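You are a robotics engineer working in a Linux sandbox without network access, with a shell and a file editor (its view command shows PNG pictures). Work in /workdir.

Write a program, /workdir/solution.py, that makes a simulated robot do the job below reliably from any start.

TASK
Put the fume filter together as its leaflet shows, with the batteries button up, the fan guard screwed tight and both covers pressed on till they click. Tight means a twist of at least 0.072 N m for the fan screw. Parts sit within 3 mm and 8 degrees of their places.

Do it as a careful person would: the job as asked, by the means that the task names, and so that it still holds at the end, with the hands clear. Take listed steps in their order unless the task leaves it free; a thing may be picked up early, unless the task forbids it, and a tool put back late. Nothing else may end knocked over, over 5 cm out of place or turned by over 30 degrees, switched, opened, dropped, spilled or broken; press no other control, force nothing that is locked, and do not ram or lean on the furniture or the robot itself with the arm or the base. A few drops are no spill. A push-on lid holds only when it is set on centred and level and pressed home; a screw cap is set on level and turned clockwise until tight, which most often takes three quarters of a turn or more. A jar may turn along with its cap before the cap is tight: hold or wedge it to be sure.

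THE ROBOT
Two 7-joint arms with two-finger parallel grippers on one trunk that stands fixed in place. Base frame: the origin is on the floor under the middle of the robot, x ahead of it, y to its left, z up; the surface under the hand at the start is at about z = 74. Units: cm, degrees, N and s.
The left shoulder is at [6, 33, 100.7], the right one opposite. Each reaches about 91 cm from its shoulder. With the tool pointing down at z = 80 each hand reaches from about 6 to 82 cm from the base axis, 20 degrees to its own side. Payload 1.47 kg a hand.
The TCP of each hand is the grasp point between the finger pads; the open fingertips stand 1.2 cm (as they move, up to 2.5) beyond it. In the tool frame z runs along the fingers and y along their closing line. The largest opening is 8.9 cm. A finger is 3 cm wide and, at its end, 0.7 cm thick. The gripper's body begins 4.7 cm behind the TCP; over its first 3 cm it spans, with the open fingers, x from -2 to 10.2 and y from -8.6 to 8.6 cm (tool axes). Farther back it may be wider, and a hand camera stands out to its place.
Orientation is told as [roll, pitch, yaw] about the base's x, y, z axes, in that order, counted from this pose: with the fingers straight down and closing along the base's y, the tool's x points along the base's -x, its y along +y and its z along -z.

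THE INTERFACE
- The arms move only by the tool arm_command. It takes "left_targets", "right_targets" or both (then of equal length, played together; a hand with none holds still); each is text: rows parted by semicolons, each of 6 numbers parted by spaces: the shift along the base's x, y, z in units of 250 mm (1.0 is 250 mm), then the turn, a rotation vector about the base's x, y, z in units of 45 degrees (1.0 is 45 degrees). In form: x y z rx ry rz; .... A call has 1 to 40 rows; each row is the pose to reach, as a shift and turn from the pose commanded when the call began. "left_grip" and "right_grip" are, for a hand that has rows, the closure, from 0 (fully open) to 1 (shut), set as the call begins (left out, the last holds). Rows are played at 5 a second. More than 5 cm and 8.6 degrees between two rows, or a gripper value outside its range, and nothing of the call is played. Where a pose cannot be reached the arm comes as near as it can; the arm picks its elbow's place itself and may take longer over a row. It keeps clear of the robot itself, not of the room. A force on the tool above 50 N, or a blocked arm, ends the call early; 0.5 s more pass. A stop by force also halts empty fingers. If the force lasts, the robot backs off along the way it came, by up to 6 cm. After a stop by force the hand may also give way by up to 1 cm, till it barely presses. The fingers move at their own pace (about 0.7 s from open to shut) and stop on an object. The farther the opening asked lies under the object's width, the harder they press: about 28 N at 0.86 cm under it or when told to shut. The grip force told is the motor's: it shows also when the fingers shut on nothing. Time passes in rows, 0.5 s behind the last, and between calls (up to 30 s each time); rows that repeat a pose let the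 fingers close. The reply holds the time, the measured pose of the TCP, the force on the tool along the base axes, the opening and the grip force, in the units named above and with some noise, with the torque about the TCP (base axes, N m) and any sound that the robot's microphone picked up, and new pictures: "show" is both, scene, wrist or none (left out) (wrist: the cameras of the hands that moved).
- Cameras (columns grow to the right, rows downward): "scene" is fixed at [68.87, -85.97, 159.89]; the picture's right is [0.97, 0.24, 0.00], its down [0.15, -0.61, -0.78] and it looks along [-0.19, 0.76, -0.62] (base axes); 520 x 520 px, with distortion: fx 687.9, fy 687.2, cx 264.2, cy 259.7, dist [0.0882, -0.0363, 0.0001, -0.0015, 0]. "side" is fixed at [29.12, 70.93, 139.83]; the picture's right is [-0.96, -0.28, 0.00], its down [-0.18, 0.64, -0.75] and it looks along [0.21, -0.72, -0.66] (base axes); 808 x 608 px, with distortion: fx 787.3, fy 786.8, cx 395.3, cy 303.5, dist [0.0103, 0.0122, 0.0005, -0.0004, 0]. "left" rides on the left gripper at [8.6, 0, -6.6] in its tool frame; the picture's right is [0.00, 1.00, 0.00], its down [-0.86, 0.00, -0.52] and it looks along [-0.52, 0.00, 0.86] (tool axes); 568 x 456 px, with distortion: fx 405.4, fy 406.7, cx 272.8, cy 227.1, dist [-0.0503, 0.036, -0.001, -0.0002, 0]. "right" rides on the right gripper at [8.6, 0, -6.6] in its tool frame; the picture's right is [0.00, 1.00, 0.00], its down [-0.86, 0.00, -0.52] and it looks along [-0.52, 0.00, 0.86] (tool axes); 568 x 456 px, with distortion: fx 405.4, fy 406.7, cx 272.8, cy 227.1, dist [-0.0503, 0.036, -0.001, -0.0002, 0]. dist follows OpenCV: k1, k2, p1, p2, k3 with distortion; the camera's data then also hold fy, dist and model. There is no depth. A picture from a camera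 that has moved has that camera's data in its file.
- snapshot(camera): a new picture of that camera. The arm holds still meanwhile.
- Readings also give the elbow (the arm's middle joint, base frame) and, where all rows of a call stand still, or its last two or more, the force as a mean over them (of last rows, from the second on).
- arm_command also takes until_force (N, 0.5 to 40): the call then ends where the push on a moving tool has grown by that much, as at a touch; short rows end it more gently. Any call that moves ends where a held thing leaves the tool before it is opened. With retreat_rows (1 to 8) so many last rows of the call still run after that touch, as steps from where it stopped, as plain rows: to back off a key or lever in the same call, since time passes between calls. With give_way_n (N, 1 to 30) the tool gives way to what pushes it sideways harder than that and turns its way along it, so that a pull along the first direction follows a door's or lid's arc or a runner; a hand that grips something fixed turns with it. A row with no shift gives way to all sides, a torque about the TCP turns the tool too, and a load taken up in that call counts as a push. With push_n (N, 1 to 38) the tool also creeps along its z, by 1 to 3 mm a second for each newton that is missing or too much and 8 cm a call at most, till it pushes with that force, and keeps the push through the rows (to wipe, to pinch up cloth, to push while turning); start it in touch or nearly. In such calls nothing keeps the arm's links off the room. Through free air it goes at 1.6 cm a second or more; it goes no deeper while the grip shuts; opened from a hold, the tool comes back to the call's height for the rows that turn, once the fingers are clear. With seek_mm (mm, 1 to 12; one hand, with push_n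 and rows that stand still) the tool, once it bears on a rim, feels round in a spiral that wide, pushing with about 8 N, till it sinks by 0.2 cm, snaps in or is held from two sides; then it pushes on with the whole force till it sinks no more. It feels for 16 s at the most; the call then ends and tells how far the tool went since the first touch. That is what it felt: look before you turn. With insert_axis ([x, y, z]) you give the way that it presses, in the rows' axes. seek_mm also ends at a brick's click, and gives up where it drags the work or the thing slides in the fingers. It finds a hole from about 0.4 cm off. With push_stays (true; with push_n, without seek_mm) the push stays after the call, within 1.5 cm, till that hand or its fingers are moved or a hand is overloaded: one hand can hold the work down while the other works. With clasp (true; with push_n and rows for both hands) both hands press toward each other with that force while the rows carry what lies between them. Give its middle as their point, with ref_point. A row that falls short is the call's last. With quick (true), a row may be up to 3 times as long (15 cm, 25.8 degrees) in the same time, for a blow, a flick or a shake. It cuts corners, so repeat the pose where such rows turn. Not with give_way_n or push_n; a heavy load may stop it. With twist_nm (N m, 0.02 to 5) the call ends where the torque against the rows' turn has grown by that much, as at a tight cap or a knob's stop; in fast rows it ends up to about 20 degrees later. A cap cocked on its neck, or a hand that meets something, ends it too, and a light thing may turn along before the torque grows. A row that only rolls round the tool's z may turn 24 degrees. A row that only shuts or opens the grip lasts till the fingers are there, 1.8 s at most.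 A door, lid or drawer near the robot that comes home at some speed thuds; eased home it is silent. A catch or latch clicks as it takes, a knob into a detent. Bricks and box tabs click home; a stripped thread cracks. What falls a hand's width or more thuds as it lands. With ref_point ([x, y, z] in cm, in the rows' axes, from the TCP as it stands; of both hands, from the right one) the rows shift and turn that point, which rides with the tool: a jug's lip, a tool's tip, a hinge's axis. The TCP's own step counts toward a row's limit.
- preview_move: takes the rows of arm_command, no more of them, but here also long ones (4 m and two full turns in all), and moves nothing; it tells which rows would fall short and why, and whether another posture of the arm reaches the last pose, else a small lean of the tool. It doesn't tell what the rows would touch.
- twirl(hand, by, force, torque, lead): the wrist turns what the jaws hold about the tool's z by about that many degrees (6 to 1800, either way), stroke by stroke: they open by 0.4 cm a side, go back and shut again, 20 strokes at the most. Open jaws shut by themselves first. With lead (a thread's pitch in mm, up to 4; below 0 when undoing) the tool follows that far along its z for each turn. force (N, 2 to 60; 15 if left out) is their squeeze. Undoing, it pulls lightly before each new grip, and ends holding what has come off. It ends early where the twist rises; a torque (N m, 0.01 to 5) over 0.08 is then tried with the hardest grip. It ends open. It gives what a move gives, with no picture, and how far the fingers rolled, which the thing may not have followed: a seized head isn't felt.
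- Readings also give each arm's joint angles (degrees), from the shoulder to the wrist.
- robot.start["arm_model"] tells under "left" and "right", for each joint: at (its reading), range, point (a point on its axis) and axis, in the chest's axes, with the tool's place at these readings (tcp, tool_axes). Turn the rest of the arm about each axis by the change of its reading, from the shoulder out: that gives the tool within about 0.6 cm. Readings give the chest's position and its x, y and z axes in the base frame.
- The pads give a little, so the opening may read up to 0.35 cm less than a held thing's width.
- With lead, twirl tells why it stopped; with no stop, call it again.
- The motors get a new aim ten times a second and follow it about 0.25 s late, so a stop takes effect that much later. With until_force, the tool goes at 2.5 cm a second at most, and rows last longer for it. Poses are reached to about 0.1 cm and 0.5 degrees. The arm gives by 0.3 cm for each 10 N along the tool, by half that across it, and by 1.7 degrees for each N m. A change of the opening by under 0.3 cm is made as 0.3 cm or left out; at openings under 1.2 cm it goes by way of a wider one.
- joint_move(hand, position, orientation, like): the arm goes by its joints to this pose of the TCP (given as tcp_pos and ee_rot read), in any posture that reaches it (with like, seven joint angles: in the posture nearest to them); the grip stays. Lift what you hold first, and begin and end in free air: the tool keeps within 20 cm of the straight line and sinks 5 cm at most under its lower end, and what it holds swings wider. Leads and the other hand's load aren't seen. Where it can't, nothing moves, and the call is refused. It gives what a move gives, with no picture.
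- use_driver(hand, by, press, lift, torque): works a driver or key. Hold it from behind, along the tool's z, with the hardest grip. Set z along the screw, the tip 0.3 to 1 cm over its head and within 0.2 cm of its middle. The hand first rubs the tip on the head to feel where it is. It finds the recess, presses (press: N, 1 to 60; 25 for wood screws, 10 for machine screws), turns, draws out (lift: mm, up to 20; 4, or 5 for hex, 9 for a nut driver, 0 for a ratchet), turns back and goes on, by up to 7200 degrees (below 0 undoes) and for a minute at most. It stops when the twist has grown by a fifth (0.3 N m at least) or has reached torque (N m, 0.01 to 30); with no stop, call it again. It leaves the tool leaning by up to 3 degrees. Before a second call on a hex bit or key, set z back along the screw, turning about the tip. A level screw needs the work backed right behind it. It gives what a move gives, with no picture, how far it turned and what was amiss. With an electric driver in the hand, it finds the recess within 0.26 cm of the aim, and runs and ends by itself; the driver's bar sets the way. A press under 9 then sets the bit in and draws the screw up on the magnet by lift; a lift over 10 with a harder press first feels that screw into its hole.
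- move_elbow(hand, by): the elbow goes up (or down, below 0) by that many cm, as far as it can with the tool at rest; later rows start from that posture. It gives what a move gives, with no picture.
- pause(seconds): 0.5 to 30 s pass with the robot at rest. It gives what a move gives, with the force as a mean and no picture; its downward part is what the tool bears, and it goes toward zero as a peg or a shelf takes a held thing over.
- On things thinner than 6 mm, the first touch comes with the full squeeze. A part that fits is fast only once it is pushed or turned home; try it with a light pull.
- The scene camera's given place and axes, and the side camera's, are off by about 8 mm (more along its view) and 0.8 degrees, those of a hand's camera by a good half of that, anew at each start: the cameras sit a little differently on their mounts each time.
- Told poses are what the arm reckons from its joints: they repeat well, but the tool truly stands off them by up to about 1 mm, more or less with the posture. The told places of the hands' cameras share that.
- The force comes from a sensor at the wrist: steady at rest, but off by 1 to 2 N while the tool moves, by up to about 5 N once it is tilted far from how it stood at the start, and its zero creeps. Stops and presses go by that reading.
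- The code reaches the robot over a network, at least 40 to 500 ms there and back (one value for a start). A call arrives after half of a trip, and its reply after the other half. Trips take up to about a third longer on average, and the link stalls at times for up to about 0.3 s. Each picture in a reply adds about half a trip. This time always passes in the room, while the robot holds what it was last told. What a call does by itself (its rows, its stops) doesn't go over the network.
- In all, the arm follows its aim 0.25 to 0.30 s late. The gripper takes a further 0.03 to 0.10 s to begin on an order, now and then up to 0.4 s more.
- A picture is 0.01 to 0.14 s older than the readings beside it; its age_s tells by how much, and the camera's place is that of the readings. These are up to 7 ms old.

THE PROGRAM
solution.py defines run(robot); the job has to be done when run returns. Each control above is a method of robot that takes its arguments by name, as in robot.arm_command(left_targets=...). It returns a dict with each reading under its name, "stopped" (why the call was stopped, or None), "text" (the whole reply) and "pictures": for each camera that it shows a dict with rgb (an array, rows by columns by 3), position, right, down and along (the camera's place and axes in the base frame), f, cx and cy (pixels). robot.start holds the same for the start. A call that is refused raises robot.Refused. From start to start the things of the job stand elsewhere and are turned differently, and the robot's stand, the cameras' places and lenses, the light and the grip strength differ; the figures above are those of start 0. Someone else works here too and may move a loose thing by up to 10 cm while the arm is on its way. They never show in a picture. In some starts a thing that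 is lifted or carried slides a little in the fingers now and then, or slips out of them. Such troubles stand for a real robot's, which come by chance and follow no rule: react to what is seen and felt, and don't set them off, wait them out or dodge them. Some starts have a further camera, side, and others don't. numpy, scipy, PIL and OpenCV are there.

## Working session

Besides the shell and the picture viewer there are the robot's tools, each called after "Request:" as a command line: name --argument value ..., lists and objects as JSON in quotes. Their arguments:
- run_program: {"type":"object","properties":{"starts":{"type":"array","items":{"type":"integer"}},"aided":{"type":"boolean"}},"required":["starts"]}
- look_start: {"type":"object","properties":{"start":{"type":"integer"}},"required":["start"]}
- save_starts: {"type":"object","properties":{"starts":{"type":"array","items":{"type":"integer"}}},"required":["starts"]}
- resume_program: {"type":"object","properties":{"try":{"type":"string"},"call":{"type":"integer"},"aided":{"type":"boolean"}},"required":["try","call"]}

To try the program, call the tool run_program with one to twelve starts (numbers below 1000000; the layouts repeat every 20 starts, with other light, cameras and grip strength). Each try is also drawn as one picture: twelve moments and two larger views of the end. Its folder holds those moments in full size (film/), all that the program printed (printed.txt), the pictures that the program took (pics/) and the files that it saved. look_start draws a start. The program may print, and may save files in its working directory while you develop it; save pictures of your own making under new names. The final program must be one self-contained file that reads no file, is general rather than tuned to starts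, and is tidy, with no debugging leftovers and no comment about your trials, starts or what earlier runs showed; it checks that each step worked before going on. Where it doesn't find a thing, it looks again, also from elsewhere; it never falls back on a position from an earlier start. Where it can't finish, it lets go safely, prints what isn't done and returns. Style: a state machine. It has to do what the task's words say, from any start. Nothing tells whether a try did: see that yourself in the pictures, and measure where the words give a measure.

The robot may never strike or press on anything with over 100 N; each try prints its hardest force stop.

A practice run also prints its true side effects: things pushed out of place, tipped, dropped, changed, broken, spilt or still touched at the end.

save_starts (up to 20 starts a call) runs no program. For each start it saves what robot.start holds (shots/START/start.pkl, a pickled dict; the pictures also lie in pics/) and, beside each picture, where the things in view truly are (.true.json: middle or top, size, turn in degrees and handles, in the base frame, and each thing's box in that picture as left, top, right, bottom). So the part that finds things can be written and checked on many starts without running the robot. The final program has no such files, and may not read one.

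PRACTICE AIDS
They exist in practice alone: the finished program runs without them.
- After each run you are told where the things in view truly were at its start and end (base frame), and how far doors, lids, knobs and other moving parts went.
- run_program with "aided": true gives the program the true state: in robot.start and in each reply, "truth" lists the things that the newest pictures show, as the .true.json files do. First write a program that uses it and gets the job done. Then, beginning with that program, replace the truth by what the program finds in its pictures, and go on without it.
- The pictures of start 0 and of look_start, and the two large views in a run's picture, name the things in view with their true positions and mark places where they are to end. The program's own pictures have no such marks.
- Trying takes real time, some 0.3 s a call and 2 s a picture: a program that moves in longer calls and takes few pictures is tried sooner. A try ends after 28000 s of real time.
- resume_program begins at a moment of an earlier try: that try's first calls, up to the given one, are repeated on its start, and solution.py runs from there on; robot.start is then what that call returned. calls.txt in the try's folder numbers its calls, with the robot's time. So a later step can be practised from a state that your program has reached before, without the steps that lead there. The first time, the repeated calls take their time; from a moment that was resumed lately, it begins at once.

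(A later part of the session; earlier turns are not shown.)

```bash
cd /workdir; cat src/h_arm.py
```

```text
# --------------------------------------------------------------------------- moving

class Arm:
    """One arm: keeps track of the commanded pose and moves by absolute poses."""

    def __init__(self, robot, hand):
        self.robot, self.hand, self.mount = robot, hand, Mount()
        self.reading = robot.start
        self.commanded = self.told
        self.gripped = None  # the opening at which the fingers stopped on a part
        self.sounds = ""

    def read(self, name):
        return self.reading[f"{self.hand}_{name}"]

    @property
    def told(self):
        pose = shift(*self.read("tcp_pos"))
        pose[:3, :3] = Rotation.from_euler("xyz", self.read("ee_rot"), degrees=True).as_matrix()
        return pose @ DOWN

    @property
    def tool(self):
        return self.mount.base @ self.told @ self.mount.tool

    @property
    def aim(self):
        return self.mount.base @ self.commanded @ self.mount.tool

    @property
    def width(self):
        return self.read("grip_width")

    def as_told(self, pose):
        return inverse(self.mount.base) @ pose @ inverse(self.mount.tool)

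    def call(self, control, **arguments):
        self.reading = getattr(self.robot, control)(**arguments)
        self.sounds += str(self.reading.get("heard") or "")
        if self.gripped and self.width < self.gripped - 0.3:
            self.gripped, self.commanded = None, self.told
            raise Trouble("the part has left the fingers")
        return self.reading["stopped"]

    def play(self, poses, opening=None, **options):
        """Plays poses as rows. Returns why the call was stopped, or None."""
        poses = [self.as_told(pose) for pose in poses]
        rows = [np.r_[(pose[:3, 3] - self.commanded[:3, 3]) / 25,
                      rotation_vector(pose @ inverse(self.commanded)) / 45] for pose in poses]
        options[f"{self.hand}_targets"] = ";".join(" ".join(f"{v:.6f}" for v in row) for row in rows)
        if opening is not None:
            options[f"{self.hand}_grip"] = float(np.clip(1 - opening / OPEN, 0, 1))
        stopped = self.call("arm_command", **options)
        strayed = stopped or distance(self.told, poses[-1]) > 1.5 or "push_n" in options
        self.commanded = self.told if strayed else poses[-1]
        return stopped

    def glide(self, target, step=3.0, rest=0, **options):
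        """Goes straight to a pose, step cm a row, and stays there for rest rows."""
        count = math.ceil(max(distance(target, self.aim) / step, swivel(target, self.aim) / 7, 1e-6))
        return self.play(straight(self.aim, target, min(count, 40 - rest)) + [target] * rest, **options)

    def follow(self, legs):
        """Plays the legs of a route, coming to rest at each corner."""
        poses = [pose for leg in legs for pose in leg + leg[-1:]]
        for first in range(0, len(poses), 40):
            stopped = self.play(poses[first:first + 40])
            if stopped:
                return stopped
        return None

    def steer(self, target, steps=3, **options):
        """Goes to a pose in a few calls, each making up for what the one before fell short."""
        for pose in straight(self.tool, target, steps):
            stopped = self.glide(pose @ inverse(self.tool) @ self.aim, 0.5, **options)
            if stopped:
                return stopped
        return None

    def feel(self, target, force, step=0.5):
        """Goes to a pose, or as far as a touch: a stop past which a further go does not get."""
        for go in range(4):
            before = self.tool
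            if not self.glide(target, step, until_force=force):
                return False
            if go and distance(before, self.tool) < 0.1:
                break
        return True

    def press(self, pushes):
        """Presses along the tool, ever harder, till something is heard to snap. Returns whether it was."""
        for push in pushes:
            if "snap" not in self.sounds:
                self.play([self.aim] * 8, push_n=push)
        return "snap" in self.sounds

    def set_opening(self, opening):
        self.gripped = None
        self.play([self.aim], opening)

    def swing(self, target):
        """Goes by the joints to a pose in free air. Unlike rows, this ends in the posture that was planned."""
        told = self.as_told(target)
        angles = Rotation.from_matrix((told @ inverse(DOWN))[:3, :3]).as_euler("xyz", degrees=True)
        stopped = self.call("joint_move", hand=self.hand, position=told[:3, 3].tolist(),
                            orientation=angles.tolist(), like=posture(self.hand, target)[0].tolist())
        self.commanded = self.told if stopped else told
        return stopped

    def look(self):
        return View(self.robot.snapshot(camera=self.hand)["pictures"][self.hand], self.width, self.mount)


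GLANCES = ((0, 0), (90, 0), (90, 50), (180, 10), (45, 15), (135, 15), (90, 31), (0, 15), (45, -10))


def parked(hand):
    return placed_at(facing(hand, 60), (28, SIDE[hand] * 50, 105))


class Rig:
    """The two arms at the bench: one works while the other waits aside."""

    def __init__(self, robot, world):
        self.world = world
        self.arms = {hand: Arm(robot, hand) for hand in HANDS}
        self.arm = self.arms["right"]
        self.part = self.hold = None  # the part in the fingers, and its pose in the tool
        self.hold_seen = False        # whether the last look bore that pose out

    @property
    def load(self):
        return self.part.kind.boxes.at(self.hold) if self.part else Boxes()

    @property
    def held(self):
        return self.arm.tool @ self.hold

    def use(self, hand):
        if hand != self.arm.hand:
            self.travel(parked(self.arm.hand))
            self.arm = self.arms[hand]

    def rise(self):
        """Goes straight up until the fingers and their load are over the parts."""
        lowest = (finger_boxes(round(self.arm.width, 1)) + self.load).at(self.arm.tool).corners()[..., 2].min()
        way = self.world.level(BOARD_TOP + TRAVEL_HEIGHT) - lowest
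        if way > 0.1:
            self.arm.glide(raised(self.arm.aim, way), 2.0)

    def travel(self, goal):
        """Goes to a pose over the things: with a load on a straight way, else by the joints."""
        arm, space = self.arm, Space(self.world, self.arm.hand, self.part)
        legs = space.route(arm.aim, goal, arm.width, self.load)
        if legs is None and not self.part:
            self.rise()
            arm.swing(parked(arm.hand))
            legs = space.route(arm.aim, goal, arm.width)
        if legs is None:
            raise NoWay("the arm finds no way")
        if self.part:
            stopped = arm.follow(legs)
        else:
            stopped = any(arm.swing(pose) for leg in legs for pose in space.swings(arm.aim, leg, arm.width))
        if stopped or distance(arm.tool, goal) > 0.8 or swivel(arm.tool, goal) > 3:
            raise Trouble("the arm was stopped on its way")

    def outlook(self, hand, yaw, pitch, point, away):
        """A free pose from which the hand's camera sees a point from about so far; or None."""
        space = Space(self.world, hand)
        for more in range(0, 10, 2):
            pose = aimed_at(facing(hand, yaw, pitch), point, away + more)
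            lowest = (finger_boxes(OPEN) + hand_boxes(OPEN)).at(pose).corners()[..., 2].min()
            if lowest > self.world.level(BOARD_TOP + TRAVEL_HEIGHT) and space.room(pose, OPEN) > 0.6:
                return pose
        return None

    def views_from(self, hand, poses):
        self.use(hand)
        views = []
        for pose in poses:
            with contextlib.suppress(NoWay):
                self.travel(pose)
                views.append(self.arm.look())
        return views

    def views_of(self, point, away=19):
        """Up to four views of a point from different sides, by the hand that is best placed for it."""
        poses = {hand: [self.outlook(hand, yaw, pitch, point, away) for yaw, pitch in GLANCES] for hand in HANDS}
        hand = max(HANDS, key=lambda hand: 2 * sum(pose is not None for pose in poses[hand][:4])
                   + 1.5 * (hand == self.arm.hand) + SIDE[hand] * point[1] / 20)
        return self.views_from(hand, [pose for pose in poses[hand] if pose is not None][:4])

    def grasp(self, transfer):
        """Shuts the fingers on a part and checks that they hold it as planned."""
        arm, kind, width = self.arm, transfer.part.kind, transfer.grip.width
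        hold = squared(kind, inverse(arm.tool) @ transfer.pose)
        arm.set_opening(0.0 if kind in (SCREW, DRIVER) else width - 0.9)
        least = width - 0.4 if kind is not SCREW else 0.8 if transfer.grip.fits else 0.35
        if not least < arm.width < width + (0.4 if kind is not SCREW or transfer.grip.fits else 1.5):
            arm.set_opening(transfer.opening)
            raise Trouble("the fingers missed the part")
        if kind is DRIVER and (arm.width > 3.27) != (abs(hold[1, 1]) > 0.7):  # its sides look much alike
            hold, transfer.goal = hold @ turn(Z, 90), transfer.goal @ turn(Z, 90)
        arm.gripped, self.part, self.hold = arm.width, transfer.part, hold

    def check_hold(self, views):
        """Measures how the part sits in the fingers, where it may have slid. The views show it
        before different grounds. A screw's lean cannot be told from them, so that is left as it is."""
        view, kind = views[-1], self.part.kind
        views, guess = [other.as_from(view) for other in views], view.tool @ self.hold
        pivot = view.tool @ shift(z=fingertip(self.arm.width) - 0.8)
        if kind is SCREW:
            fit = fit_pose(views, kind.edges, guess, (0.01, 0.01, 0.15, 0.1, 0.1, 0.1), NEAR[1:], pivot=guess)
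            firm = slid = fit  #DEV
        else:
            twist, sags = (6, (0, 0.3, -0.2, -0.5)) if kind is DRIVER else (0.2, (0, 0.3, 0.7))
            firm = fit_pose(views, kind.edges, guess, (0.1, 0.03, 0.015, 0.2, 0.3, twist), NEAR[1:], pivot=pivot)
            slid = max((fit_pose(views, kind.edges, raised(pivot @ turn(Y, spin) @ inverse(pivot) @ guess, -sag),
                                 (0.01, 0.03, 0.3, 0.2, 5, twist), NEAR, pivot=pivot)
                        for sag in sags for spin in (0, -8, 8)), key=lambda fit: fit.share)
            fit = slid if slid.share > firm.share + 0.15 else firm
        note("hold", kind.name, six(inverse(pivot) @ fit.pose @ inverse(guess) @ pivot), round(firm.share, 2), round(slid.share, 2), fit.count); show(view, kind.edges, fit.pose, "hold")  #DEV
        self.hold_seen = fit.share > 0.3
        if self.hold_seen:
            self.hold = inverse(view.tool) @ fit.pose

    def come_down(self, tool):
        """Brings the held part down to a pose of the tool and checks its hold. Returns the last view."""
        self.travel(raised(tool, 2.5))
        views = [self.arm.look()]
        self.arm.glide(tool, 1.0, until_force=5)
        views.append(self.arm.look())
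        self.check_hold(views)
        return views[-1]

    def carrying(self, pose, over=0.0):
        """The tool's pose that has the held part so far over a pose."""
        return raised(pose, over) @ inverse(self.hold)

    def lower(self, pose, force, rim=0.0, beyond=0.3):
        """Lowers the held part to a little beyond a pose, or till it bears on something; it creeps
        past a rim that lies so far over the pose. Returns how far over the pose it ends."""
        for over, step in ((max(rim - 0.3, -beyond), 0.06), (-beyond, 0.3)):
            way = pose[2, 3] + over - self.held[2, 3]
            if way < -0.1 and self.arm.feel(raised(self.arm.aim, way), force, step):
                break
        note("lowered", six(shift(*-pose[:3, 3]) @ self.held @ inverse(pose) @ shift(*pose[:3, 3])))  #DEV
        return self.held[2, 3] - pose[2, 3]

    def lose(self):
        """Takes note that the held part has fallen: it lies somewhere under the hand."""
        floor = self.world.floor(self.held[None, :3, 3], self.part)[0]
        self.part.pose = raised(self.held, floor + 1 - self.held[2, 3])
        self.part = self.hold = None

    def release(self):
        self.part.pose = self.held
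        self.arm.set_opening(np.clip(self.arm.width + 0.8, 1.8, OPEN))
        self.part = self.hold = None
        self.arm.glide(raised(self.arm.aim, 5), 2.0)
```

```bash
cd /workdir; cat src/i_job.py | head -260
```

```text
# --------------------------------------------------------------------------- the job

@dataclass(eq=False)
class Step:
    """A part goes into its seat, which is given in the housing's frame."""
    kind: Kind
    seat: np.ndarray
    entry: float       # how far over its seat the part meets the rim
    fall: float = 0.0  # how far over its seat it is let go
    part: Part = None  # the part, once it is in the seat
    tight: bool = False  # of a screw


def leaflet_steps():
    return ([Step(BATTERY, shift(WELL_X, side * WELL_Y, -0.6), 3.6) for side in (1, -1)]
            + [Step(kind, shift(x, 0, -0.6), 3.6) for kind, (x, _) in zip((FILTER, CARTRIDGE, CARTRIDGE), SLOTS)]
            + [Step(FAN, shift(FAN_X, 0, 0.7), 0.4), Step(GUARD, shift(FAN_X, 0, 1.28), 0.57)]
            + [Step(SCREW, shift(FAN_X, side * SCREW_Y, 1.3), 1.73, 1.0) for side in (1, -1)]
            + [Step(DRIVER, STAND, 3.0), Step(BLUE_COVER, shift(-2.1, 0, 1.2), 2.0),
               Step(GREEN_COVER, shift(WELL_X, 0, 1.2), 2.0)])


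class State(enum.Enum):
    CALIBRATE = enum.auto()
    SURVEY = enum.auto()
    PLAN = enum.auto()
    TAKE = enum.auto()
    DRIVE = enum.auto()
    FIT = enum.auto()
    PRESS = enum.auto()
    CHECK = enum.auto()
    SET_DOWN = enum.auto()
    LOCATE = enum.auto()
    REVIEW = enum.auto()
    RECOVER = enum.auto()
    FINISH = enum.auto()
    END = enum.auto()


FIRST_LOOKS = ((55, -6, 32), (55, -6, 42), (55, -18, 36), (55, 8, 36), (44, 0, 36))
CALIBRATION_VIEWS = ((90, 31, 28), (0, 0, 20), (90, 0, 18), (90, 31, 19), (180, 15, 20), (270, 0, 18))
SURVEY_ATTITUDES = ((90, 31), (0, 5), (90, 0))
PECKS = 0.13 * np.array([(1, 0), (-1, 0), (0.3, 1), (-0.3, -1), (2, 0), (-2, 0), (-1, 1), (1, -1)])
COVERS = (BLUE_COVER, GREEN_COVER)
MOST_SETBACKS = 10  # for each step
TIGHTENING = 0.11   # N m
TIGHT_TIP = 2.0     # the height of the driver's tip in a screw that is all the way down


class Job:
    """The state machine: each state is a method that returns the next state."""

    def __init__(self, robot):
        self.robot, self.world = robot, World()
        self.rig = Rig(robot, self.world)
        self.steps = leaflet_steps()
        self.state = State.CALIBRATE
        self.calibrated = False
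        self.surveys = self.setbacks = 0
        self.part = self.transfer = self.then = None  # what is being moved, how, and to what end
        self.located = None                           # a part that was lost and has just been found again

    @property
    def arm(self):
        return self.rig.arm

    @property
    def step(self):
        return next((step for step in self.steps if not step.part), None)

    @property
    def loose_screws(self):
        return [step for step in self.steps if step.kind is SCREW and not step.tight]

    def planner(self, part):
        return Planner(self.world, part, {hand: arm.aim for hand, arm in self.rig.arms.items()})

    def run(self):
        while self.state is not State.END:
            checkpoint(self)  #DEV
            try:
                self.state = getattr(self, self.state.name.lower())()
            except (Trouble, self.robot.Refused) as trouble:
                print(f"{self.state.name.lower()}, {self.step.kind.name if self.step else 'end'}: {trouble}")
                note("TROUBLE", trouble)  #DEV
                self.setbacks += 1
                self.state = State.RECOVER
            if self.setbacks > MOST_SETBACKS and self.state is not State.END:
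                self.state = State.FINISH if self.setbacks <= MOST_SETBACKS + 3 else State.END
        self.report()

    def report(self):
        undone = [step.kind.name for step in self.steps if not step.part]
        undone += ["tightening a screw"] * len(self.loose_screws)
        print("Not done: " + ", ".join(undone) if undone else "The fume filter is put together.")

    # ----- finding things

    def calibrate(self):
        """Finds the housing, and from it how the cameras and fingers of both hands sit."""
        world, rig = self.world, self.rig
        for hand in reversed(HANDS):
            rig.arms[hand].set_opening(OPEN)
            rig.arms[hand].swing(parked(hand))
        rig.arm = rig.arms["right"]
        x, y, away = FIRST_LOOKS[self.setbacks % len(FIRST_LOOKS)]
        self.arm.swing(aimed_at(facing("right", 90, 31), np.array([x, y, DECK]), away))
        housing, match = spot_housing(self.arm.look())
        if match < 0.4:
            raise Trouble("the housing is not seen")
        world.housing, world.leaflet = housing, housing @ shift(0, 13.5, TABLE_TOP) @ turn(X, LEAFLET_SLOPE)
        for hand in HANDS:
            mount = rig.arms[hand].mount = Mount()
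            poses = [aimed_at(facing(hand, yaw, pitch), world.housing[:3, 3], away + self.setbacks)
                     for yaw, pitch, away in CALIBRATION_VIEWS]
            poses = [pose for pose in poses if Space(world, hand).room(pose, OPEN) > 0.3]
            housing = calibrate(rig.views_from(hand, poses), world.housing) if poses else None
            if housing is None:
                raise Trouble("the housing is not seen clearly")
            if hand == "right":
                world.housing = housing
            mount.base = world.housing @ inverse(housing)
        self.calibrated, self.setbacks = True, 0
        return State.SURVEY

    def survey(self):
        """Looks over the whole bench, each time from other places, and takes stock of the loose parts."""
        world, rig, views = self.world, self.rig, []
        yaw, pitch = SURVEY_ATTITUDES[self.surveys % len(SURVEY_ATTITUDES)]
        end = 30 + 3 * (self.surveys % 4)
        for hand in sorted(HANDS, key=lambda hand: hand != self.arm.hand):
            spots = [(-SIDE[hand] * x, y, BOARD_TOP) for y, xs in ((4, (2, 16, end)), (-13, (end, 16, 2)))
                     for x in xs]
            poses = [rig.outlook(hand, yaw, pitch, spot, 28) for spot in place(world.housing, spots)]
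            views += rig.views_from(hand, [pose for pose in poses if pose is not None])
        if self.surveys:
            world.follow(views)
        elif (foot := spot_leaflet(views, world.housing)) is not None:
            world.leaflet = foot
        self.surveys += 1
        world.parts = [part for part in world.parts if part.fitted
                       or not (part is self.part or Search(world, part.kind, views, part).misses(part.pose))]
        self.part = None
        for kind in KINDS:
            self.take_stock(kind, views)
        if not world.loose(self.step.kind):
            world.mishaps.clear()
            raise Trouble("the part is not found")
        return State.PLAN

    def take_stock(self, kind, views):
        """Finds the parts of a kind in the views; a doubtful find is looked at from close by."""
        world, shunned = self.world, []
        if kind is DRIVER and not any(part.kind is DRIVER for part in world.parts):
            pose, merit = Search(world, kind, views).in_stand()
            note("driver", six(inverse(world.housing) @ pose), merit)  #DEV
            if merit > 0.3:
                world.parts.append(Part(kind, pose))
        thorough = self.surveys > 1 and kind is self.step.kind
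        while sum(part.kind is kind for part in world.parts) < kind.count and len(shunned) < 3:
            found = Search(world, kind, views).best(thorough or bool(shunned), shunned)
            if not found or found[1] < 0.15:
                return
            note("found", kind.name, six(inverse(world.housing) @ found[0]), round(found[1], 2))  #DEV
            part = Part(kind, found[0])
            world.parts.append(part)
            if not (found[1] > 0.5 and world.stands_plainly(part) or self.inspect(part)):
                world.parts.remove(part)
                shunned.append(found[0])

    def inspect(self, part, point=None, away=19):
        """Looks for a part from several sides, round a point or its last known place.
        Returns whether it is found."""
        point = part.pose[:3, 3] if point is None else point
        seats = [self.world.housing @ step.seat for step in self.steps if step.kind is part.kind and not step.part]
        for _ in range(3):
            views = self.rig.views_of(point, away)
            search = Search(self.world, part.kind, views, part)
            hints = [pose for pose in [part.pose] + seats if np.linalg.norm(pose[:3, 3] - point) < 5]
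            found = views and search.near(point, hints)
            note("inspect", part.kind.name, found and (six(inverse(self.world.housing) @ found[0]), round(found[1], 2)))  #DEV
            if not found or found[1] < (0.4 if away < 25 else 0.2):
                return False
            part.pose = search.righted(found[0], views)
            for view in views: show(view, part.kind.edges, part.pose, "inspect")  #DEV
            if away < 25 and np.linalg.norm(part.pose[:3, 3] - point) < 1.5 + max(part.kind.size) / 2:
                return True
            point, away = part.pose[:3, 3], 19
        return False

    def locate(self):
        """Finds the part in hand again: in its seat, near its last place, or by a new survey."""
        world, part, step = self.world, self.part, self.step
        seat = world.housing @ step.seat
        if part.kind is step.kind and distance(part.pose, seat) < 8:
            views = self.rig.views_of(place(seat, part.kind.size[2] / 2 * Z))
            if self.is_seated(step, part, views):
                return State.PRESS if part.kind in COVERS else self.step_done()
        point = np.r_[part.pose[:2, 3], world.floor(part.pose[None, :3, 3], part) + 1]
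        if self.inspect(part, point) or self.inspect(part, point, 32):
            self.located = part
            return State.PLAN
        return State.SURVEY

    def is_seated(self, step, part, views):
        """Whether the views show a part in a step's seat; if so, its pose is set to that."""
        if not views:
            return False
        self.world.follow(views)
        kind, seat = part.kind, self.world.housing @ step.seat
        search = Search(self.world, kind, views, part)
        if kind is SCREW:
            seated = self.world.has_screw(seat, views)
        elif kind is DRIVER:
            seat, merit = search.in_stand()
            seated = merit > 0.3
            note("seated?", six(inverse(self.world.housing) @ seat), round(merit, 2))  #DEV
        else:
            pose, merit = search.fitted(seat, views, (0.1, 0.1, 0.3, 1.5, 1.5, 1.5))
            off, turned = (0.2, 2.5) if kind in COVERS else (0.3, 5)
            seated = merit > 0.4 and distance(pose, seat) < off and swivel(pose, seat) < turned
            note("seated?", six(inverse(seat) @ pose), round(merit, 2)); show(views[0], kind.edges, pose, "seat")  #DEV
        if seated:
            part.pose = seat
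        return seated

    def review(self):
        """Sees whether the guard and the fan are still in their seats; if not, their steps are to do again."""
        world = self.world
        fan, guard, *screws = (step for step in self.steps if step.kind in (FAN, GUARD, SCREW) and step.part)
        seat, world.guard_missed = guard.part.pose, False
        views = self.rig.views_of(seat[:3, 3])
        if not views or self.is_seated(guard, guard.part, views):
            return State.PLAN
        for step in [guard] + screws:
            self.take_back(step)
        askew = Search(world, GUARD, views).around(seat[:3, 3], views[0].eye, True, [seat])
        if not (askew and askew[1] > 0.4 or self.is_seated(fan, fan.part, views)):
            self.take_back(fan)
        return State.SURVEY

    def take_back(self, step):
        self.world.parts.remove(step.part)
        step.part, step.tight = None, False

    # ----- moving a part

    def plan(self):
        """Picks a transfer: into the seat, else to a better place, else of a neighbour out of the way."""
        step = self.step
        if step is None:
            return State.FINISH
        if self.world.guard_missed:
            return State.REVIEW
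        planners = [self.planner(part) for part in self.world.loose(step.kind)]
        if not planners:
            return State.SURVEY
        self.part, goal = planners[0].part, raised(step.seat, step.fall)
        self.transfer, self.then = None, State.DRIVE
```

```bash
cd /workdir; cat src/i_job.py | tail -n +261; cat tmp/dev.py tmp/build.py tmp/rp.py tmp/ov.py
```

```text
        if step.kind is DRIVER and self.loose_screws:
            self.transfer = planners[0].driving([screw.part.pose for screw in self.loose_screws])
        if not self.transfer:
            self.transfer, self.then = cheapest(planner.fitting(goal) for planner in planners), State.FIT
        if not self.transfer:
            near = [part for part in self.world.parts if not part.fitted and part.kind not in (step.kind, DRIVER)
                    and part.boxes.gap(self.part.boxes, 5) < 4]
            planners += map(self.planner, sorted(near, key=lambda part: distance(part.pose, self.part.pose)))
            stagings = (planner.staging(self.seat_of(planner.kind)) for planner in planners)
            self.transfer, self.then = next(filter(None, stagings), None), State.SET_DOWN
        if not self.transfer:
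            raise Trouble("there is no way to take the part")
        self.part = self.transfer.part
        t = self.transfer; note("plan", self.part.kind.name, t.hand, self.then.name, "tilt", round(t.grip.tilt), "w", t.grip.width, round(t.opening, 1), "cost", round(t.cost, 2), six(inverse(self.world.housing) @ t.pose), six(t.goal))  #DEV
        return State.TAKE

    def seat_of(self, kind):
        return next(raised(step.seat, step.fall) for step in self.steps if step.kind is kind and not step.part)

    def sight(self, slack):
        """Looks at the part that is to be taken, and moves the grip along with it. Returns whether it is seen."""
        transfer, view = self.transfer, self.arm.look()
        pose, merit = Search(self.world, self.part.kind, [view], self.part).track(transfer.pose, [view])
        note("sight", six(shift(*-transfer.pose[:3, 3]) @ pose @ inverse(transfer.pose) @ shift(*transfer.pose[:3, 3])), round(merit, 2)); show(view, self.part.kind.edges, pose, "sight")  #DEV
        seen = merit > (0.3 if self.part.kind is DRIVER else 0.4) and distance(pose, transfer.pose) < slack
        if seen:
            transfer.take = pose @ inverse(transfer.pose) @ transfer.take
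            transfer.pose = self.part.pose = pose
        return seen

    def take(self):
        """Goes to the part by sight, grips it and lifts it."""
        transfer, rig, planner = self.transfer, self.rig, self.planner(self.part)
        rig.use(transfer.hand)
        arm = self.arm
        arm.set_opening(transfer.opening)
        rig.travel(planner.hover(transfer.take, transfer.opening))
        located, self.located = self.located, None
        if not self.sight(1.0) and self.part is not located:  # something may hide it from here
            raise Trouble("the part is not where it was")
        if planner.room_to_take(transfer.hand, transfer.take, transfer.grip.width, transfer.opening) < 0.08:
            self.setbacks += 0.5
            return State.PLAN
        self.world.mishaps.append(transfer)
        if arm.feel(raised(transfer.take, 0.5), 4, 1.0):
            raise Trouble("the fingers met something")
        self.sight(0.4)
        if self.part.kind is SCREW:  # it is so low that the fingertips have to touch what it lies on
            arm.steer(raised(transfer.take, 0.3), 2)
            if arm.feel(raised(arm.aim, -0.6), 2, 0.15):
                transfer.pose = raised(transfer.pose, arm.tool[2, 3] - transfer.take[2, 3])
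        else:
            arm.steer(transfer.take, 1, until_force=4)
        note("at take", six(inverse(transfer.take) @ arm.tool))  #DEV
        rig.grasp(transfer)
        self.world.mishaps.clear()
        arm.glide(raised(arm.aim, 4.0 if self.part.kind is DRIVER else 3.0), 1.5)
        return self.then

    def set_down(self):
        """Stands the held part on a free place."""
        rig = self.rig
        goal = self.world.housing @ self.transfer.goal
        rig.come_down(rig.carrying(goal, 1.5))
        self.arm.glide(rig.carrying(goal, 0.5), 0.5, until_force=3)
        rig.lower(goal, 2)
        rig.release()
        self.setbacks += 0.5
        rig.rise()
        return State.PLAN if self.inspect(self.part) else State.LOCATE

    def aim_point(self, view):
        """The pose at which the held part is to be let go, as a view from over the seat shows it."""
        world, step, load = self.world, self.step, self.rig.load.at(view.tool).grown(0.1)
        if step.kind is not DRIVER:
            world.follow([view], self.part, load)
        goal = world.housing @ self.transfer.goal
        if step.kind is SCREW:
            hole = world.screw_hole(goal, [view], load)
            if hole is None:
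                raise Trouble("the guard is not seen in its seat")
            goal = placed_at(goal, hole + (step.fall - step.entry - SCREW_TIP) * Z)
        return goal

    def fit(self):
        """Brings the held part over its seat, aims by sight, lowers it by feel and lets go."""
        rig, arm, step = self.rig, self.arm, self.step
        rim = step.entry - step.fall
        for _ in range(2):
            view = rig.come_down(rig.carrying(self.world.housing @ self.transfer.goal, rim + 1.0))
            if not rig.hold_seen and step.kind is not DRIVER:  # the driver has no other place to go
                raise Trouble("the part is not seen in the fingers")
            goal = self.aim_point(view)
            if Space(self.world, arm.hand, self.part).room(rig.carrying(goal, 0.3), arm.width) < 0:
                raise Trouble("the part has slid too far in the fingers")
            arm.steer(rig.carrying(goal, rim + 0.25))
            note("aimed", six(shift(*-goal[:3, 3]) @ rig.held @ inverse(goal) @ shift(*goal[:3, 3])))  #DEV
            arm.sounds = ""
            if self.insert(goal, rim):
                if step.kind is SCREW:  # the shorter its fall, the less it bounces
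                    rig.lower(raised(goal, -0.6), 1.5, beyond=0.0)
                clicked = step.kind in COVERS and arm.press((12, 22))
                rig.release()
                return self.step_done() if clicked else State.PRESS if step.kind in COVERS else State.CHECK
            arm.glide(raised(arm.aim, goal[2, 3] + rim + 1.0 - rig.held[2, 3]), 1.0)
        raise Trouble("the part does not go in")

    def insert(self, goal, rim):
        """Lowers the held part into its seat, feeling round where it is caught. Returns whether it is in."""
        rig, arm, kind = self.rig, self.arm, self.part.kind
        enough = 0.22 if kind in COVERS else 0.3

        def goes_in():
            return (rig.lower(goal, 2, rim, -0.1) if kind is SCREW else rig.lower(goal, 3, rim)) < enough

        ahead = frame(Z, np.cross(Z, arm.tool[:3, 2]) + 1e-9)[:3, :2]
        for peck in PECKS if kind is SCREW else ():  # dragged over the guard, it would turn in the fingers
            if goes_in():
                return True
            arm.look()  #DEV
            arm.glide(raised(arm.aim, goal[2, 3] + rim + 0.4 - rig.held[2, 3]), 0.5)
            arm.steer(rig.carrying(shift(*ahead @ peck) @ goal, rim + 0.2), 2)
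            note("peck", six(shift(*-goal[:3, 3]) @ rig.held @ inverse(goal) @ shift(*goal[:3, 3])))  #DEV
        if goes_in():
            return True
        arm.look()  #DEV
        sunk = arm.play([arm.aim], push_n=3 if kind is SCREW else 8, seek_mm=5 if kind is DRIVER else 2.5)
        note("sought", six(shift(*-goal[:3, 3]) @ rig.held @ inverse(goal) @ shift(*goal[:3, 3])), arm.reading["text"].split("chest axes")[1][70:])  #DEV
        return bool(sunk) and kind in COVERS or goes_in()

    def press(self):
        """Presses a cover that has not clicked yet, with the shut fingers on its middle."""
        rig, arm = self.rig, self.arm
        top = place(self.world.housing @ self.step.seat, self.part.kind.size[2] / 2 * Z)
        pose = placed_at(facing(arm.hand, 90), top + fingertip(0) * Z)
        rig.rise()
        arm.set_opening(0)
        rig.travel(raised(pose, 3))
        arm.sounds = ""
        arm.feel(raised(pose, -0.5), 3)
        home = arm.press((20, 30, 38)) or arm.tool[2, 3] - pose[2, 3] < 0.1
        arm.glide(raised(pose, 6), 2.0)
        arm.set_opening(OPEN)
        if not home:
            raise Trouble("the cover does not click")
        return self.step_done()

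    def check(self):
        """Sees whether the part that was let go is in its seat."""
        if not self.is_seated(self.step, self.part, [self.arm.look()]):
            raise Trouble("the part is not seen in its seat")
        return self.step_done()

    def step_done(self):
        if self.part.kind is DRIVER and self.loose_screws:
            self.setbacks += 1
            for step in self.loose_screws:
                if not self.is_seated(step, step.part, self.rig.views_of(step.part.pose[:3, 3])):
                    self.take_back(step)
        else:
            self.part.fitted, self.step.part, self.setbacks = True, self.part, 0
        self.part = self.transfer = None
        return State.PLAN

    # ----- screws

    def drive(self):
        """Tightens the screws with the driver in the hand; it then goes back into its stand."""
        for step in 2 * self.loose_screws:
            step.tight = step.tight or self.tighten(step.part.pose)
        return State.FIT

    def tighten(self, screw):
        """Drives the screw at a pose. Returns whether it ends all the way down and tight."""
        rig, arm, world = self.rig, self.arm, self.world
        head = place(screw, -SCREW_TIP * Z)
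        attitude = self.planner(self.part).driving_attitude(arm.hand, head, rig.hold)
        if attitude is None:
            return False

        def tip_at(point):
            return placed_at(attitude, point - attitude[:3, :3] @ place(rig.hold, DRIVER_TIP * Z))

        view = rig.come_down(tip_at(head + 2 * Z))
        if not rig.hold_seen or angle_between(rig.hold[:3, 2], -Z) > 3:
            return False
        load = rig.load.at(view.tool).grown(0.1)
        world.follow([view], self.part, load)
        hole = world.screw_hole(screw, [view], load)
        if hole is None or looks_empty(view, hole):
            return False
        arm.steer(tip_at(np.r_[hole[:2], head[2] + 0.6]))
        for _ in range(3):
            stopped = arm.call("use_driver", hand=arm.hand, by=3600, press=10, lift=4, torque=TIGHTENING)
            arm.commanded = arm.told
            note(arm.reading["text"].split("chest axes")[1][70:], "tip", place(inverse(self.world.housing) @ rig.held, DRIVER_TIP * Z))  #DEV
            if stopped:
                break
        down = abs(place(rig.held, DRIVER_TIP * Z)[2] - world.level(TIGHT_TIP)) < 0.3
        arm.glide(raised(arm.aim, 3.0), 1.0)
        arm.swing(tip_at(head + 3 * Z))
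        return down and "twist has grown" in (stopped or "")

    # ----- setbacks and the end

    def recover(self):
        """Sets a held part down for a new grip, where that can be done; else looks for the part again."""
        rig = self.rig
        if not self.calibrated:
            return State.CALIBRATE
        if rig.part and not self.arm.gripped:
            rig.lose()
        rig.rise()
        if not rig.part:
            self.arm.set_opening(OPEN)
            return State.LOCATE if self.part else State.PLAN
        self.transfer.take, self.transfer.pose = self.arm.tool, rig.held
        planner = self.planner(rig.part)
        placings = () if rig.part.kind is DRIVER else planner.placings(self.seat_of(rig.part.kind))
        transfer = next(filter(None, (planner.putting(self.transfer, goals) for goals in placings)), None)
        if transfer:
            self.transfer, self.then = transfer, State.SET_DOWN
        return self.then

    def finish(self):
        """Lets go of what is still held, where it bears on something, and takes the hand aside."""
        rig = self.rig
        if rig.part and self.arm.gripped:
            self.arm.feel(raised(self.arm.aim, self.world.level(TABLE_TOP) - rig.held[2, 3]), 3, 1.0)
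            rig.release()
        rig.part = None
        if self.calibrated:
            rig.rise()
            rig.travel(parked(self.arm.hand))
        return State.END


def run(robot):
    Job(robot).run()


import pickle, os, time, io
np.set_printoptions(precision=2, suppress=True, linewidth=200)
LOG = None
T0 = time.time()
CALLS = [0]
def note(*words):
    global LOG
    if LOG is None: LOG = open('log.txt', 'a')
    print(*words, file=LOG, flush=True)
def six(pose):
    return np.r_[pose[:3, 3], rotation_vector(pose)].round(2)
class Spy:
    def __init__(self, robot): self.robot, self.start, self.Refused = robot, robot.start, robot.Refused
    def __getattr__(self, control):
        def call(**arguments):
            try: r = getattr(self.robot, control)(**arguments)
            except self.Refused as e:
                CALLS[0] += 1; note(f'  #{CALLS[0]} REFUSED {control}', str(e)[:200]); raise
            CALLS[0] += 1
            if control == 'snapshot':
                note(f'  #{CALLS[0]} look {arguments["camera"]}'); return r
            hand = arguments.get('hand') or ('left' if 'left_targets' in arguments else 'right')
            opts = {k.replace(hand + '_', ''): (round(float(v), 3) if isinstance(v, float) else v) for k, v in arguments.items() if not k.endswith('targets') and k not in ('position', 'orientation', 'like', 'hand')}
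            rows = arguments.get(hand + '_targets', '').count(';') + 1
            extra = {k: v for k, v in r.items() if not k.startswith(('left_', 'right_', 'chest', 'stopped', 'right ', 'left ')) and k not in ('time', 'text', 'pictures', 'truth') and v}
            g = lambda n: r[hand + '_' + n]
            note(f"  #{CALLS[0]} t={r['time']:.1f} {hand[0]} {control[:9]} n={rows} {opts} p={g('tcp_pos')} r={g('ee_rot')} f={g('force')} w={g('grip_width')} j={np.round(g('joint angles')).astype(int).tolist()}", (r['stopped'] or '').split(';')[0][10:], extra or '')
            return r
        return call
_look = Arm.look
def look(self):
    view = _look(self); view.name = CALLS[0]; return view
Arm.look = look
SHOWN = []
def show(view, edges, pose, label):
    m = find_marks(view, edges, pose, 2, view.fingers())
    with open('shown.pkl', 'ab') as f:
        pickle.dump((view.name, label, view.project(place(pose, m.points)).astype(np.float32), view.project(pose[:3, 3]), view.width, pose), f)
class Saver(pickle.Pickler):
    def persistent_id(self, o):
        if isinstance(o, Spy): return 'robot'
        if isinstance(o, Kind): return 'K' + o.name
        if isinstance(o, State): return 'S' + o.name
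        if isinstance(o, type) and o.__name__ in globals() and o.__module__ == Job.__module__: return 'C' + o.__name__
class Loader(pickle.Unpickler):
    robot = None
    def persistent_load(self, p):
        if p == 'robot': return self.robot
        return {'K': lambda n: [k for k in KINDS if k.name == n][0], 'S': lambda n: State[n], 'C': lambda n: globals()[n]}[p[0]](p[1:])
def checkpoint(job):
    note(f'== {job.state.name} @{CALLS[0]} {job.step.kind.name if job.step else ""} setbacks={job.setbacks} cpu={time.process_time():.0f} wall={time.time()-T0:.0f}')
    for arm in job.rig.arms.values(): arm.reading = {k: v for k, v in arm.reading.items() if k not in ('pictures', 'truth')}
    with open('states.pkl', 'ab') as f:
        b = io.BytesIO(); Saver(b).dump(job); pickle.dump((CALLS[0], job.state.name, b.getvalue()), f)
def load_job(folder, call, robot=None, name=None):
    with open(f'/workdir/runs/{folder}/states.pkl', 'rb') as f:
        while True:
            n, state, blob = pickle.load(f)
            if n == call and name in (None, state): break
    loader = Loader(io.BytesIO(blob)); loader.robot = robot
    return loader.load()
RESUME = None
def run(robot):
    robot = Spy(robot)
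    if RESUME:
        job = load_job(*RESUME[:2], robot); CALLS[0] = RESUME[1]
        job.rig.arm.reading = robot.start
    else:
        job = Job(robot)
    try: job.run()
    except Exception:
        import traceback; note(traceback.format_exc()); raise
    note('END', f'cpu={time.process_time():.0f}')
MOST_SETBACKS = 5
"""build.py final | dev [run call] [extra.py]"""
import glob,sys
src=''.join(open(f).read() for f in ['/workdir/src/head.py']+sorted(glob.glob('/workdir/src/[a-z]_*.py')))
args=sys.argv[2:]
if sys.argv[1]=='final':
    src=''.join(l for l in src.splitlines(True) if '#DEV' not in l)
else:
    src+=open('/workdir/tmp/dev.py').read()
    for f in [a for a in args if a.endswith('.py')]: src+=open(f).read()
    args=[a for a in args if not a.endswith('.py')]
    if args: src+=f'RESUME = ({args[0]!r}, {args[1]})\n'
open('/workdir/solution.py','w').write(src.rstrip()+'\n')
compile(src,'solution.py','exec'); print(len(src.splitlines()),'lines')
"""replay helpers: states and views of a run"""
import sys,re; sys.path.insert(0,'/workdir/tmp')
from lib import *
import _all, ov
class Run:
    def __init__(s,name):
        s.name=name; s.P=ov.pics(name); s.lines=open(f'/workdir/runs/{name}/log.txt').read().splitlines()
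        s.width={}; w={'r':OPEN,'l':OPEN}; s.hand={}
        for l in s.lines:
            m=re.match(r'  #(\d+) t=\S+ (\w) .* w=([\d.]+)',l)
            if m: w[m.group(2)]=float(m.group(3))
            m=re.match(r'  #(\d+) look (\w+)',l)
            if m: s.width[int(m.group(1))]=w[m.group(2)[0]]; s.hand[int(m.group(1))]=m.group(2)
        s.states=[]
        with open(f'/workdir/runs/{name}/states.pkl','rb') as f:
            while True:
                try: s.states.append(pickle.load(f))
                except EOFError: break
    def job(s,call,state=None):
        n,st,blob=[x for x in s.states if x[0]<=call and state in (None,x[1])][-1]
        return Loader(io.BytesIO(blob)).load()
    def view(s,n,job):
        f=s.P[n]; p=json.load(open(f[:-4]+'.json')); p['rgb']=cv2.imread(f)[...,::-1]
        v=View(p,s.width[n],job.rig.arms[s.hand[n]].mount); v.name=n; return v
    def looks(s,a,b): return [n for n in sorted(s.P) if a<=n<=b]
    def spans(s,state):
        return [(x[0],y[0]) for x,y in zip(s.states,s.states[1:]) if x[1]==state]
    def noted(s,prefix):
        out=[];n=0
        for l in s.lines:
            m=re.match(r'  #(\d+)',l)
            if m: n=int(m.group(1))
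            if l.startswith(prefix): out.append((n,l))
        return out
def tile(v,edges,pose,r=100,S=2,text='',screens=Boxes(),c=None):
    m=find_marks(v,edges,pose,2,screens+v.fingers())
    return ov.tile(bgr(v),v.project(place(pose,m.points)),v.project(pose[:3,3]) if c is None else c,r,S,f'{v.name} {text}')
"""ov.py run calls(a-b or a,b) [labels] [radius] [scale]: overlay crops"""
import sys,pickle,glob,cv2,numpy as np
def items(run):
    with open(f'/workdir/runs/{run}/shown.pkl','rb') as f:
        while True:
            try: yield pickle.load(f)
            except EOFError: return
def pics(run):
    import re,os
    looks=[int(m.group(1)) for l in open(f'/workdir/runs/{run}/log.txt') for m in [re.match(r'  #(\d+) look',l)] if m]
    files=sorted((f for f in glob.glob(f'/workdir/runs/{run}/pics/*.png') if not os.path.basename(f).startswith('000_')),key=lambda f:int(os.path.basename(f).split('_')[0]))
    return dict(zip(looks,files[-len(looks):]))
def tile(im,pts,c,r,S,text):
    c=np.round(c if c is not None else (284,260)).astype(int); c=np.clip(c,r,np.array(im.shape[1::-1])-r)
    a=cv2.resize(im[c[1]-r:c[1]+r,c[0]-r:c[0]+r],None,fx=S,fy=S,interpolation=cv2.INTER_CUBIC); a=(255*(a/255.)**.75).astype(np.uint8)
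    for q in (pts-(c-r)+.5)*S-.5: cv2.circle(a,tuple((q*16).astype(int)),12,(0,0,255),-1,16,4)
    cv2.putText(a,text,(3,14),0,.45,(0,255,255),1,16); return a
def grid(T,out='/workdir/tmp/m.png',W=1300):
    n=max(1,min(len(T),W//T[0].shape[1])); T=T+[np.zeros_like(T[0])]*(-len(T)%n)
    cv2.imwrite(out,np.vstack([np.hstack(T[i:i+n]) for i in range(0,len(T),n)]))
if __name__=='__main__':
    T=[]; r=int(sys.argv[1]); S=float(sys.argv[2])
    for spec in sys.argv[3:]:
        run,calls,*lab=spec.split(':'); P=pics(run)
        want=set()
        for c in calls.split(','): a,*b=map(int,c.split('-')); want|=set(range(a,(b or [a])[0]+1))
        seen=set()
        for n,label,pts,c,*_ in items(run):
            if n in want and (not lab or label in lab[0].split(',')): T.append(tile(cv2.imread(P[n]),pts,c,r,S,f'{run[9:]} {n} {label}')); seen.add(n)
        if not lab or 'raw' in lab[0]: T+=[tile(cv2.imread(P[n]),np.zeros((0,2)),None,r,S,f'{run[9:]} {n}') for n in sorted(want) if n in P and n not in seen]
    grid(T)
```

```bash
cd /workdir; grep -v "^  #" runs/032_start30/log.txt | sed -n 1,400p | cut -c1-200 | grep -n "" | sed -n 85,190p
```

```text
85:aimed [-0.04 -0.01  3.84 -0.17 -0.11  0.24]
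86:lowered [ 0.03 -0.01  0.01 -0.17 -0.11  0.14]
87:== CHECK @206 carbon cartridge setbacks=0 cpu=34 wall=365
88:housing [ 0.04 -0.01  0.    0.   -0.   -0.03] 0.71 401
89:seated? [-0.07  0.    0.   -0.26  0.84  0.11] 0.77
90:== PLAN @207 fan setbacks=0 cpu=34 wall=366
91:plan fan left FIT tilt 0 w 5.0 6.8 cost 1.31 [ 13.55 -16.59  -2.89   0.01  -0.07 -61.62] [  5.5  -0.    0.7   0.   -0.  180. ]
92:== TAKE @207 fan setbacks=0 cpu=35 wall=366
93:sight [-0.05  0.09  0.    0.    0.   -0.15] 0.86
94:sight [0.01 0.02 0.   0.01 0.01 0.04] 0.81
95:at take [-0.03 -0.05  0.04 -0.01 -0.07 -0.07]
96:== FIT @217 fan setbacks=0 cpu=35 wall=382
97:hold fan [-0.06 -0.01  0.02  0.04 -0.12 -0.09] 0.63 0.56 348
98:housing [ 0.01  0.   -0.    0.   -0.   -0.08] 0.78 197
99:aimed [-0.02  0.04  0.66  0.08 -0.02 -0.08]
100:lowered [-0.06 -0.04 -0.02 -0.12 -0.12 -0.08]
101:== CHECK @230 fan setbacks=0 cpu=35 wall=408
102:housing [-0.01 -0.06  0.    0.   -0.   -0.19] 0.88 359
103:seated? [-0.   -0.02 -0.04  0.44  0.02  0.13] 0.73
104:== PLAN @231 fan guard setbacks=0 cpu=36 wall=409
105:plan fan guard right FIT tilt 0 w 5.6 7.4 cost 1.67 [32.92 -1.3  -3.14 -0.05 -0.02 73.5 ] [5.5  0.   1.28 0.   0.   0.  ]
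106:== TAKE @231 fan guard setbacks=0 cpu=36 wall=409
107:sight [ 0.16  0.03 -0.02  0.01 -0.    0.32] 0.91
108:sight [-0.01 -0.04  0.   -0.01  0.    0.08] 0.9
109:at take [-0.03  0.04  0.    0.09 -0.01 -0.  ]
110:== FIT @241 fan guard setbacks=0 cpu=36 wall=427
111:hold fan guard [ 0.04  0.    0.04 -0.06  0.11  0.05] 0.81 0.8 632
112:housing [-0.    0.04 -0.    0.   -0.   -0.17] 0.66 209
113:aimed [-0.08 -0.    0.81 -0.23 -0.09 -0.08]
114:lowered [-0.05  0.02  0.02  0.07 -0.39  0.12]
115:== CHECK @254 fan guard setbacks=0 cpu=37 wall=453
116:housing [-0.02  0.01 -0.   -0.    0.    0.03] 0.75 352
117:seated? [ 0.06 -0.07 -0.   -0.33 -0.05  0.03] 0.74
118:== PLAN @255 screw setbacks=0 cpu=37 wall=454
119:plan screw right SET_DOWN tilt 84 w 0.9 2.7 cost 1.55 [ 13.62  10.09  -3.23 -22.7   81.74  25.14] [  0.   -12.    -3.24  64.84  64.84 -72.01]
120:== TAKE @255 screw setbacks=0 cpu=41 wall=459
121:sight [0.06 0.1  0.   0.   0.   0.  ] 0.76
122:sight [-0.02 -0.01 -0.    0.   -0.   -2.  ] 0.92
123:at take [ 0.01 -0.    0.01 -0.    0.1  -0.06]
124:== SET_DOWN @266 screw setbacks=0 cpu=42 wall=486
125:hold screw [ 0.01  0.02  0.   -0.    0.01  0.03] 0.59 0.59 120
126:lowered [-0.03  0.04  0.01  0.05  0.02  0.01]
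127:inspect screw (array([  0.02, -12.02,  -3.23,  67.19,  63.27, -74.58]), np.float64(0.79))
128:== PLAN @289 screw setbacks=0.5 cpu=44 wall=539
129:plan screw right FIT tilt 28 w 0.9 2.7 cost 1.26 [  0.02 -12.02  -3.23  67.19  63.27 -74.58] [  5.5   2.7   2.3  -0.    0.  -90. ]
130:== TAKE @289 screw setbacks=0.5 cpu=44 wall=540
131:sight [ 0.03 -0.    0.    0.    0.    0.  ] 0.9
132:sight [-0.06  0.   -0.    0.    0.    2.75] 0.88
133:at take [-0.05 -0.03 -0.02  0.14 -0.   -0.04]
134:== FIT @301 screw setbacks=0.5 cpu=45 wall=566
135:hold screw [ 0.03  0.    0.06 -0.    0.    0.  ] 0.86 0.86 100
136:housing [ 0.01 -0.04  0.    0.   -0.   -0.86] 0.64 476
137:guard [ 0.04 -0.03 -0.    0.    0.02  0.75] 0.88 132
138:aimed [ 0.06 -0.04  0.94  0.11 -0.08 -0.17]
139:lowered [ 0.05  0.    0.09  0.12  0.02 -0.07]
140:lowered [-0.   -0.01  0.05  0.12  0.02 -0.07]
141:== CHECK @313 screw setbacks=0.5 cpu=45 wall=610
142:housing [-0.03 -0.23  0.   -0.    0.    1.14] 0.42 682
143:guard [ 0.73  0.34 -0.02 -0.05  0.03 -0.78] 0.17 331
144:TROUBLE the part is not seen in its seat
145:== RECOVER @314 screw setbacks=1.5 cpu=46 wall=612
146:== LOCATE @315 screw setbacks=1.5 cpu=46 wall=613
147:housing [-0.02 -0.2  -0.   -0.    0.    1.02] 0.44 3009
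148:guard [-0.42  0.31  0.03  0.05 -0.    0.45] 0.17 344
149:guard [ 0.37  0.12 -0.    0.01  0.05  0.22] 0.22 324
150:guard [-0.3   0.14 -0.    0.   -0.01  0.01] 0.17 342
151:guard [0.48 1.32 0.01 0.01 0.   0.84] 0.24 340
152:inspect screw (array([  9.69,   1.07,   1.16, -81.59, 115.43,  32.22]), np.float64(0.43))
153:inspect screw (array([  9.7 ,   1.19,   1.1 ,  43.87,  44.94, -80.42]), np.float64(0.58))
154:== PLAN @343 screw setbacks=1.5 cpu=110 wall=761
155:== REVIEW @343 screw setbacks=1.5 cpu=110 wall=761
156:housing [-0.01 -0.2  -0.   -0.    0.    0.95] 0.42 3031
157:seated? [ 0.04  0.09  0.53  1.14  0.43 -0.75] 0.11
158:housing [-0.01 -0.2  -0.   -0.    0.    0.98] 0.5 2492
159:seated? [ 0.04 -0.03  0.23  0.86  1.49 -1.02] 0.13
160:== SURVEY @352 fan setbacks=1.5 cpu=113 wall=795
161:housing [-0.   -0.02 -0.   -0.    0.    0.12] 0.7 2526
162:found fan [ -5.46   9.73  -0.62  -2.63  74.71 161.13] 0.4
163:inspect fan (array([ -9.94,  11.71,  -0.86, -70.22,  69.69,  68.57]), np.float64(0.18))
164:found fan [-17.34  10.1   -1.33 -39.89  42.04  85.66] 0.35
165:inspect fan (array([-14.49,  11.76,  -0.82, -72.26,  69.54,  67.14]), np.float64(0.16))
166:found fan [ 5.07 -1.76  1.1  -0.03 -0.05 10.72] 0.34
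167:inspect fan (array([   5.02,   -1.82,    1.12,    0.08,   -0.05, -170.18]), np.float64(0.3))
168:found fan guard [ 8.49  1.27  1.22 -1.93 21.   72.66] 0.65
169:inspect fan guard (array([ 8.48,  1.29,  1.23, -2.18, 21.27, 72.82]), np.float64(0.63))
170:found screw [ -3.59   3.22   1.02  11.69  49.4  -24.87] 0.39
171:inspect screw (array([  14.41,   13.88,   -3.17,   27.1 ,   12.37, -128.32]), np.float64(0.73))
172:inspect screw (array([ 9.34,  3.91, -1.42, -3.03, 12.72, 26.26]), np.float64(0.14))
173:found screw [ 15.05  13.67  -3.15 -88.96 109.06  36.77] 0.6
174:inspect screw (array([  9.76,   2.25,  -1.96, -24.89,  40.19,  59.93]), np.float64(0.29))
175:found screw [  -6.33    3.21    0.8    81.58   17.75 -135.23] 0.59
176:inspect screw (array([  15.13,   13.96,   -3.38,   52.14,   12.63, -144.62]), np.float64(0.84))
177:inspect screw (array([  9.93,   2.92,  -2.24, -40.12,  44.95,  76.28]), np.float64(0.68))
178:inspect screw (array([ 3.8 ,  4.32,  1.55, -7.52, 13.97, 55.78]), np.float64(0.42))
179:TROUBLE the part is not found
180:== RECOVER @488 fan setbacks=2.5 cpu=398 wall=1554
181:== PLAN @489 fan setbacks=2.5 cpu=398 wall=1571
182:== SURVEY @489 fan setbacks=2.5 cpu=398 wall=1571
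183:housing [ 0.   -0.   -0.   -0.   -0.    0.07] 0.71 1790
184:found fan [ -37.97    0.89   -2.8    66.37   -1.37 -165.5 ] 0.24
185:inspect fan (array([ -46.24,   11.88,   -1.71,    8.98,  -63.11, -153.86]), np.float64(0.12))
186:found fan [-37.77 -16.62  -2.8  -68.58   1.03 165.66] 0.23
187:inspect fan (array([-29.57, -20.57,  -1.13,  68.87,  69.49, -68.83]), np.float64(0.15))
188:found fan [-26.4  -19.73  -0.12  70.    -0.03  -0.1 ] 0.22
189:inspect fan (array([-38.27, -10.17,  -1.11,  51.77, -51.32, -78.46]), np.float64(0.55))
190:inspect fan (array([-29.7 , -19.42,  -1.09,  49.85,  50.58, -80.27]), np.float64(0.2))
```

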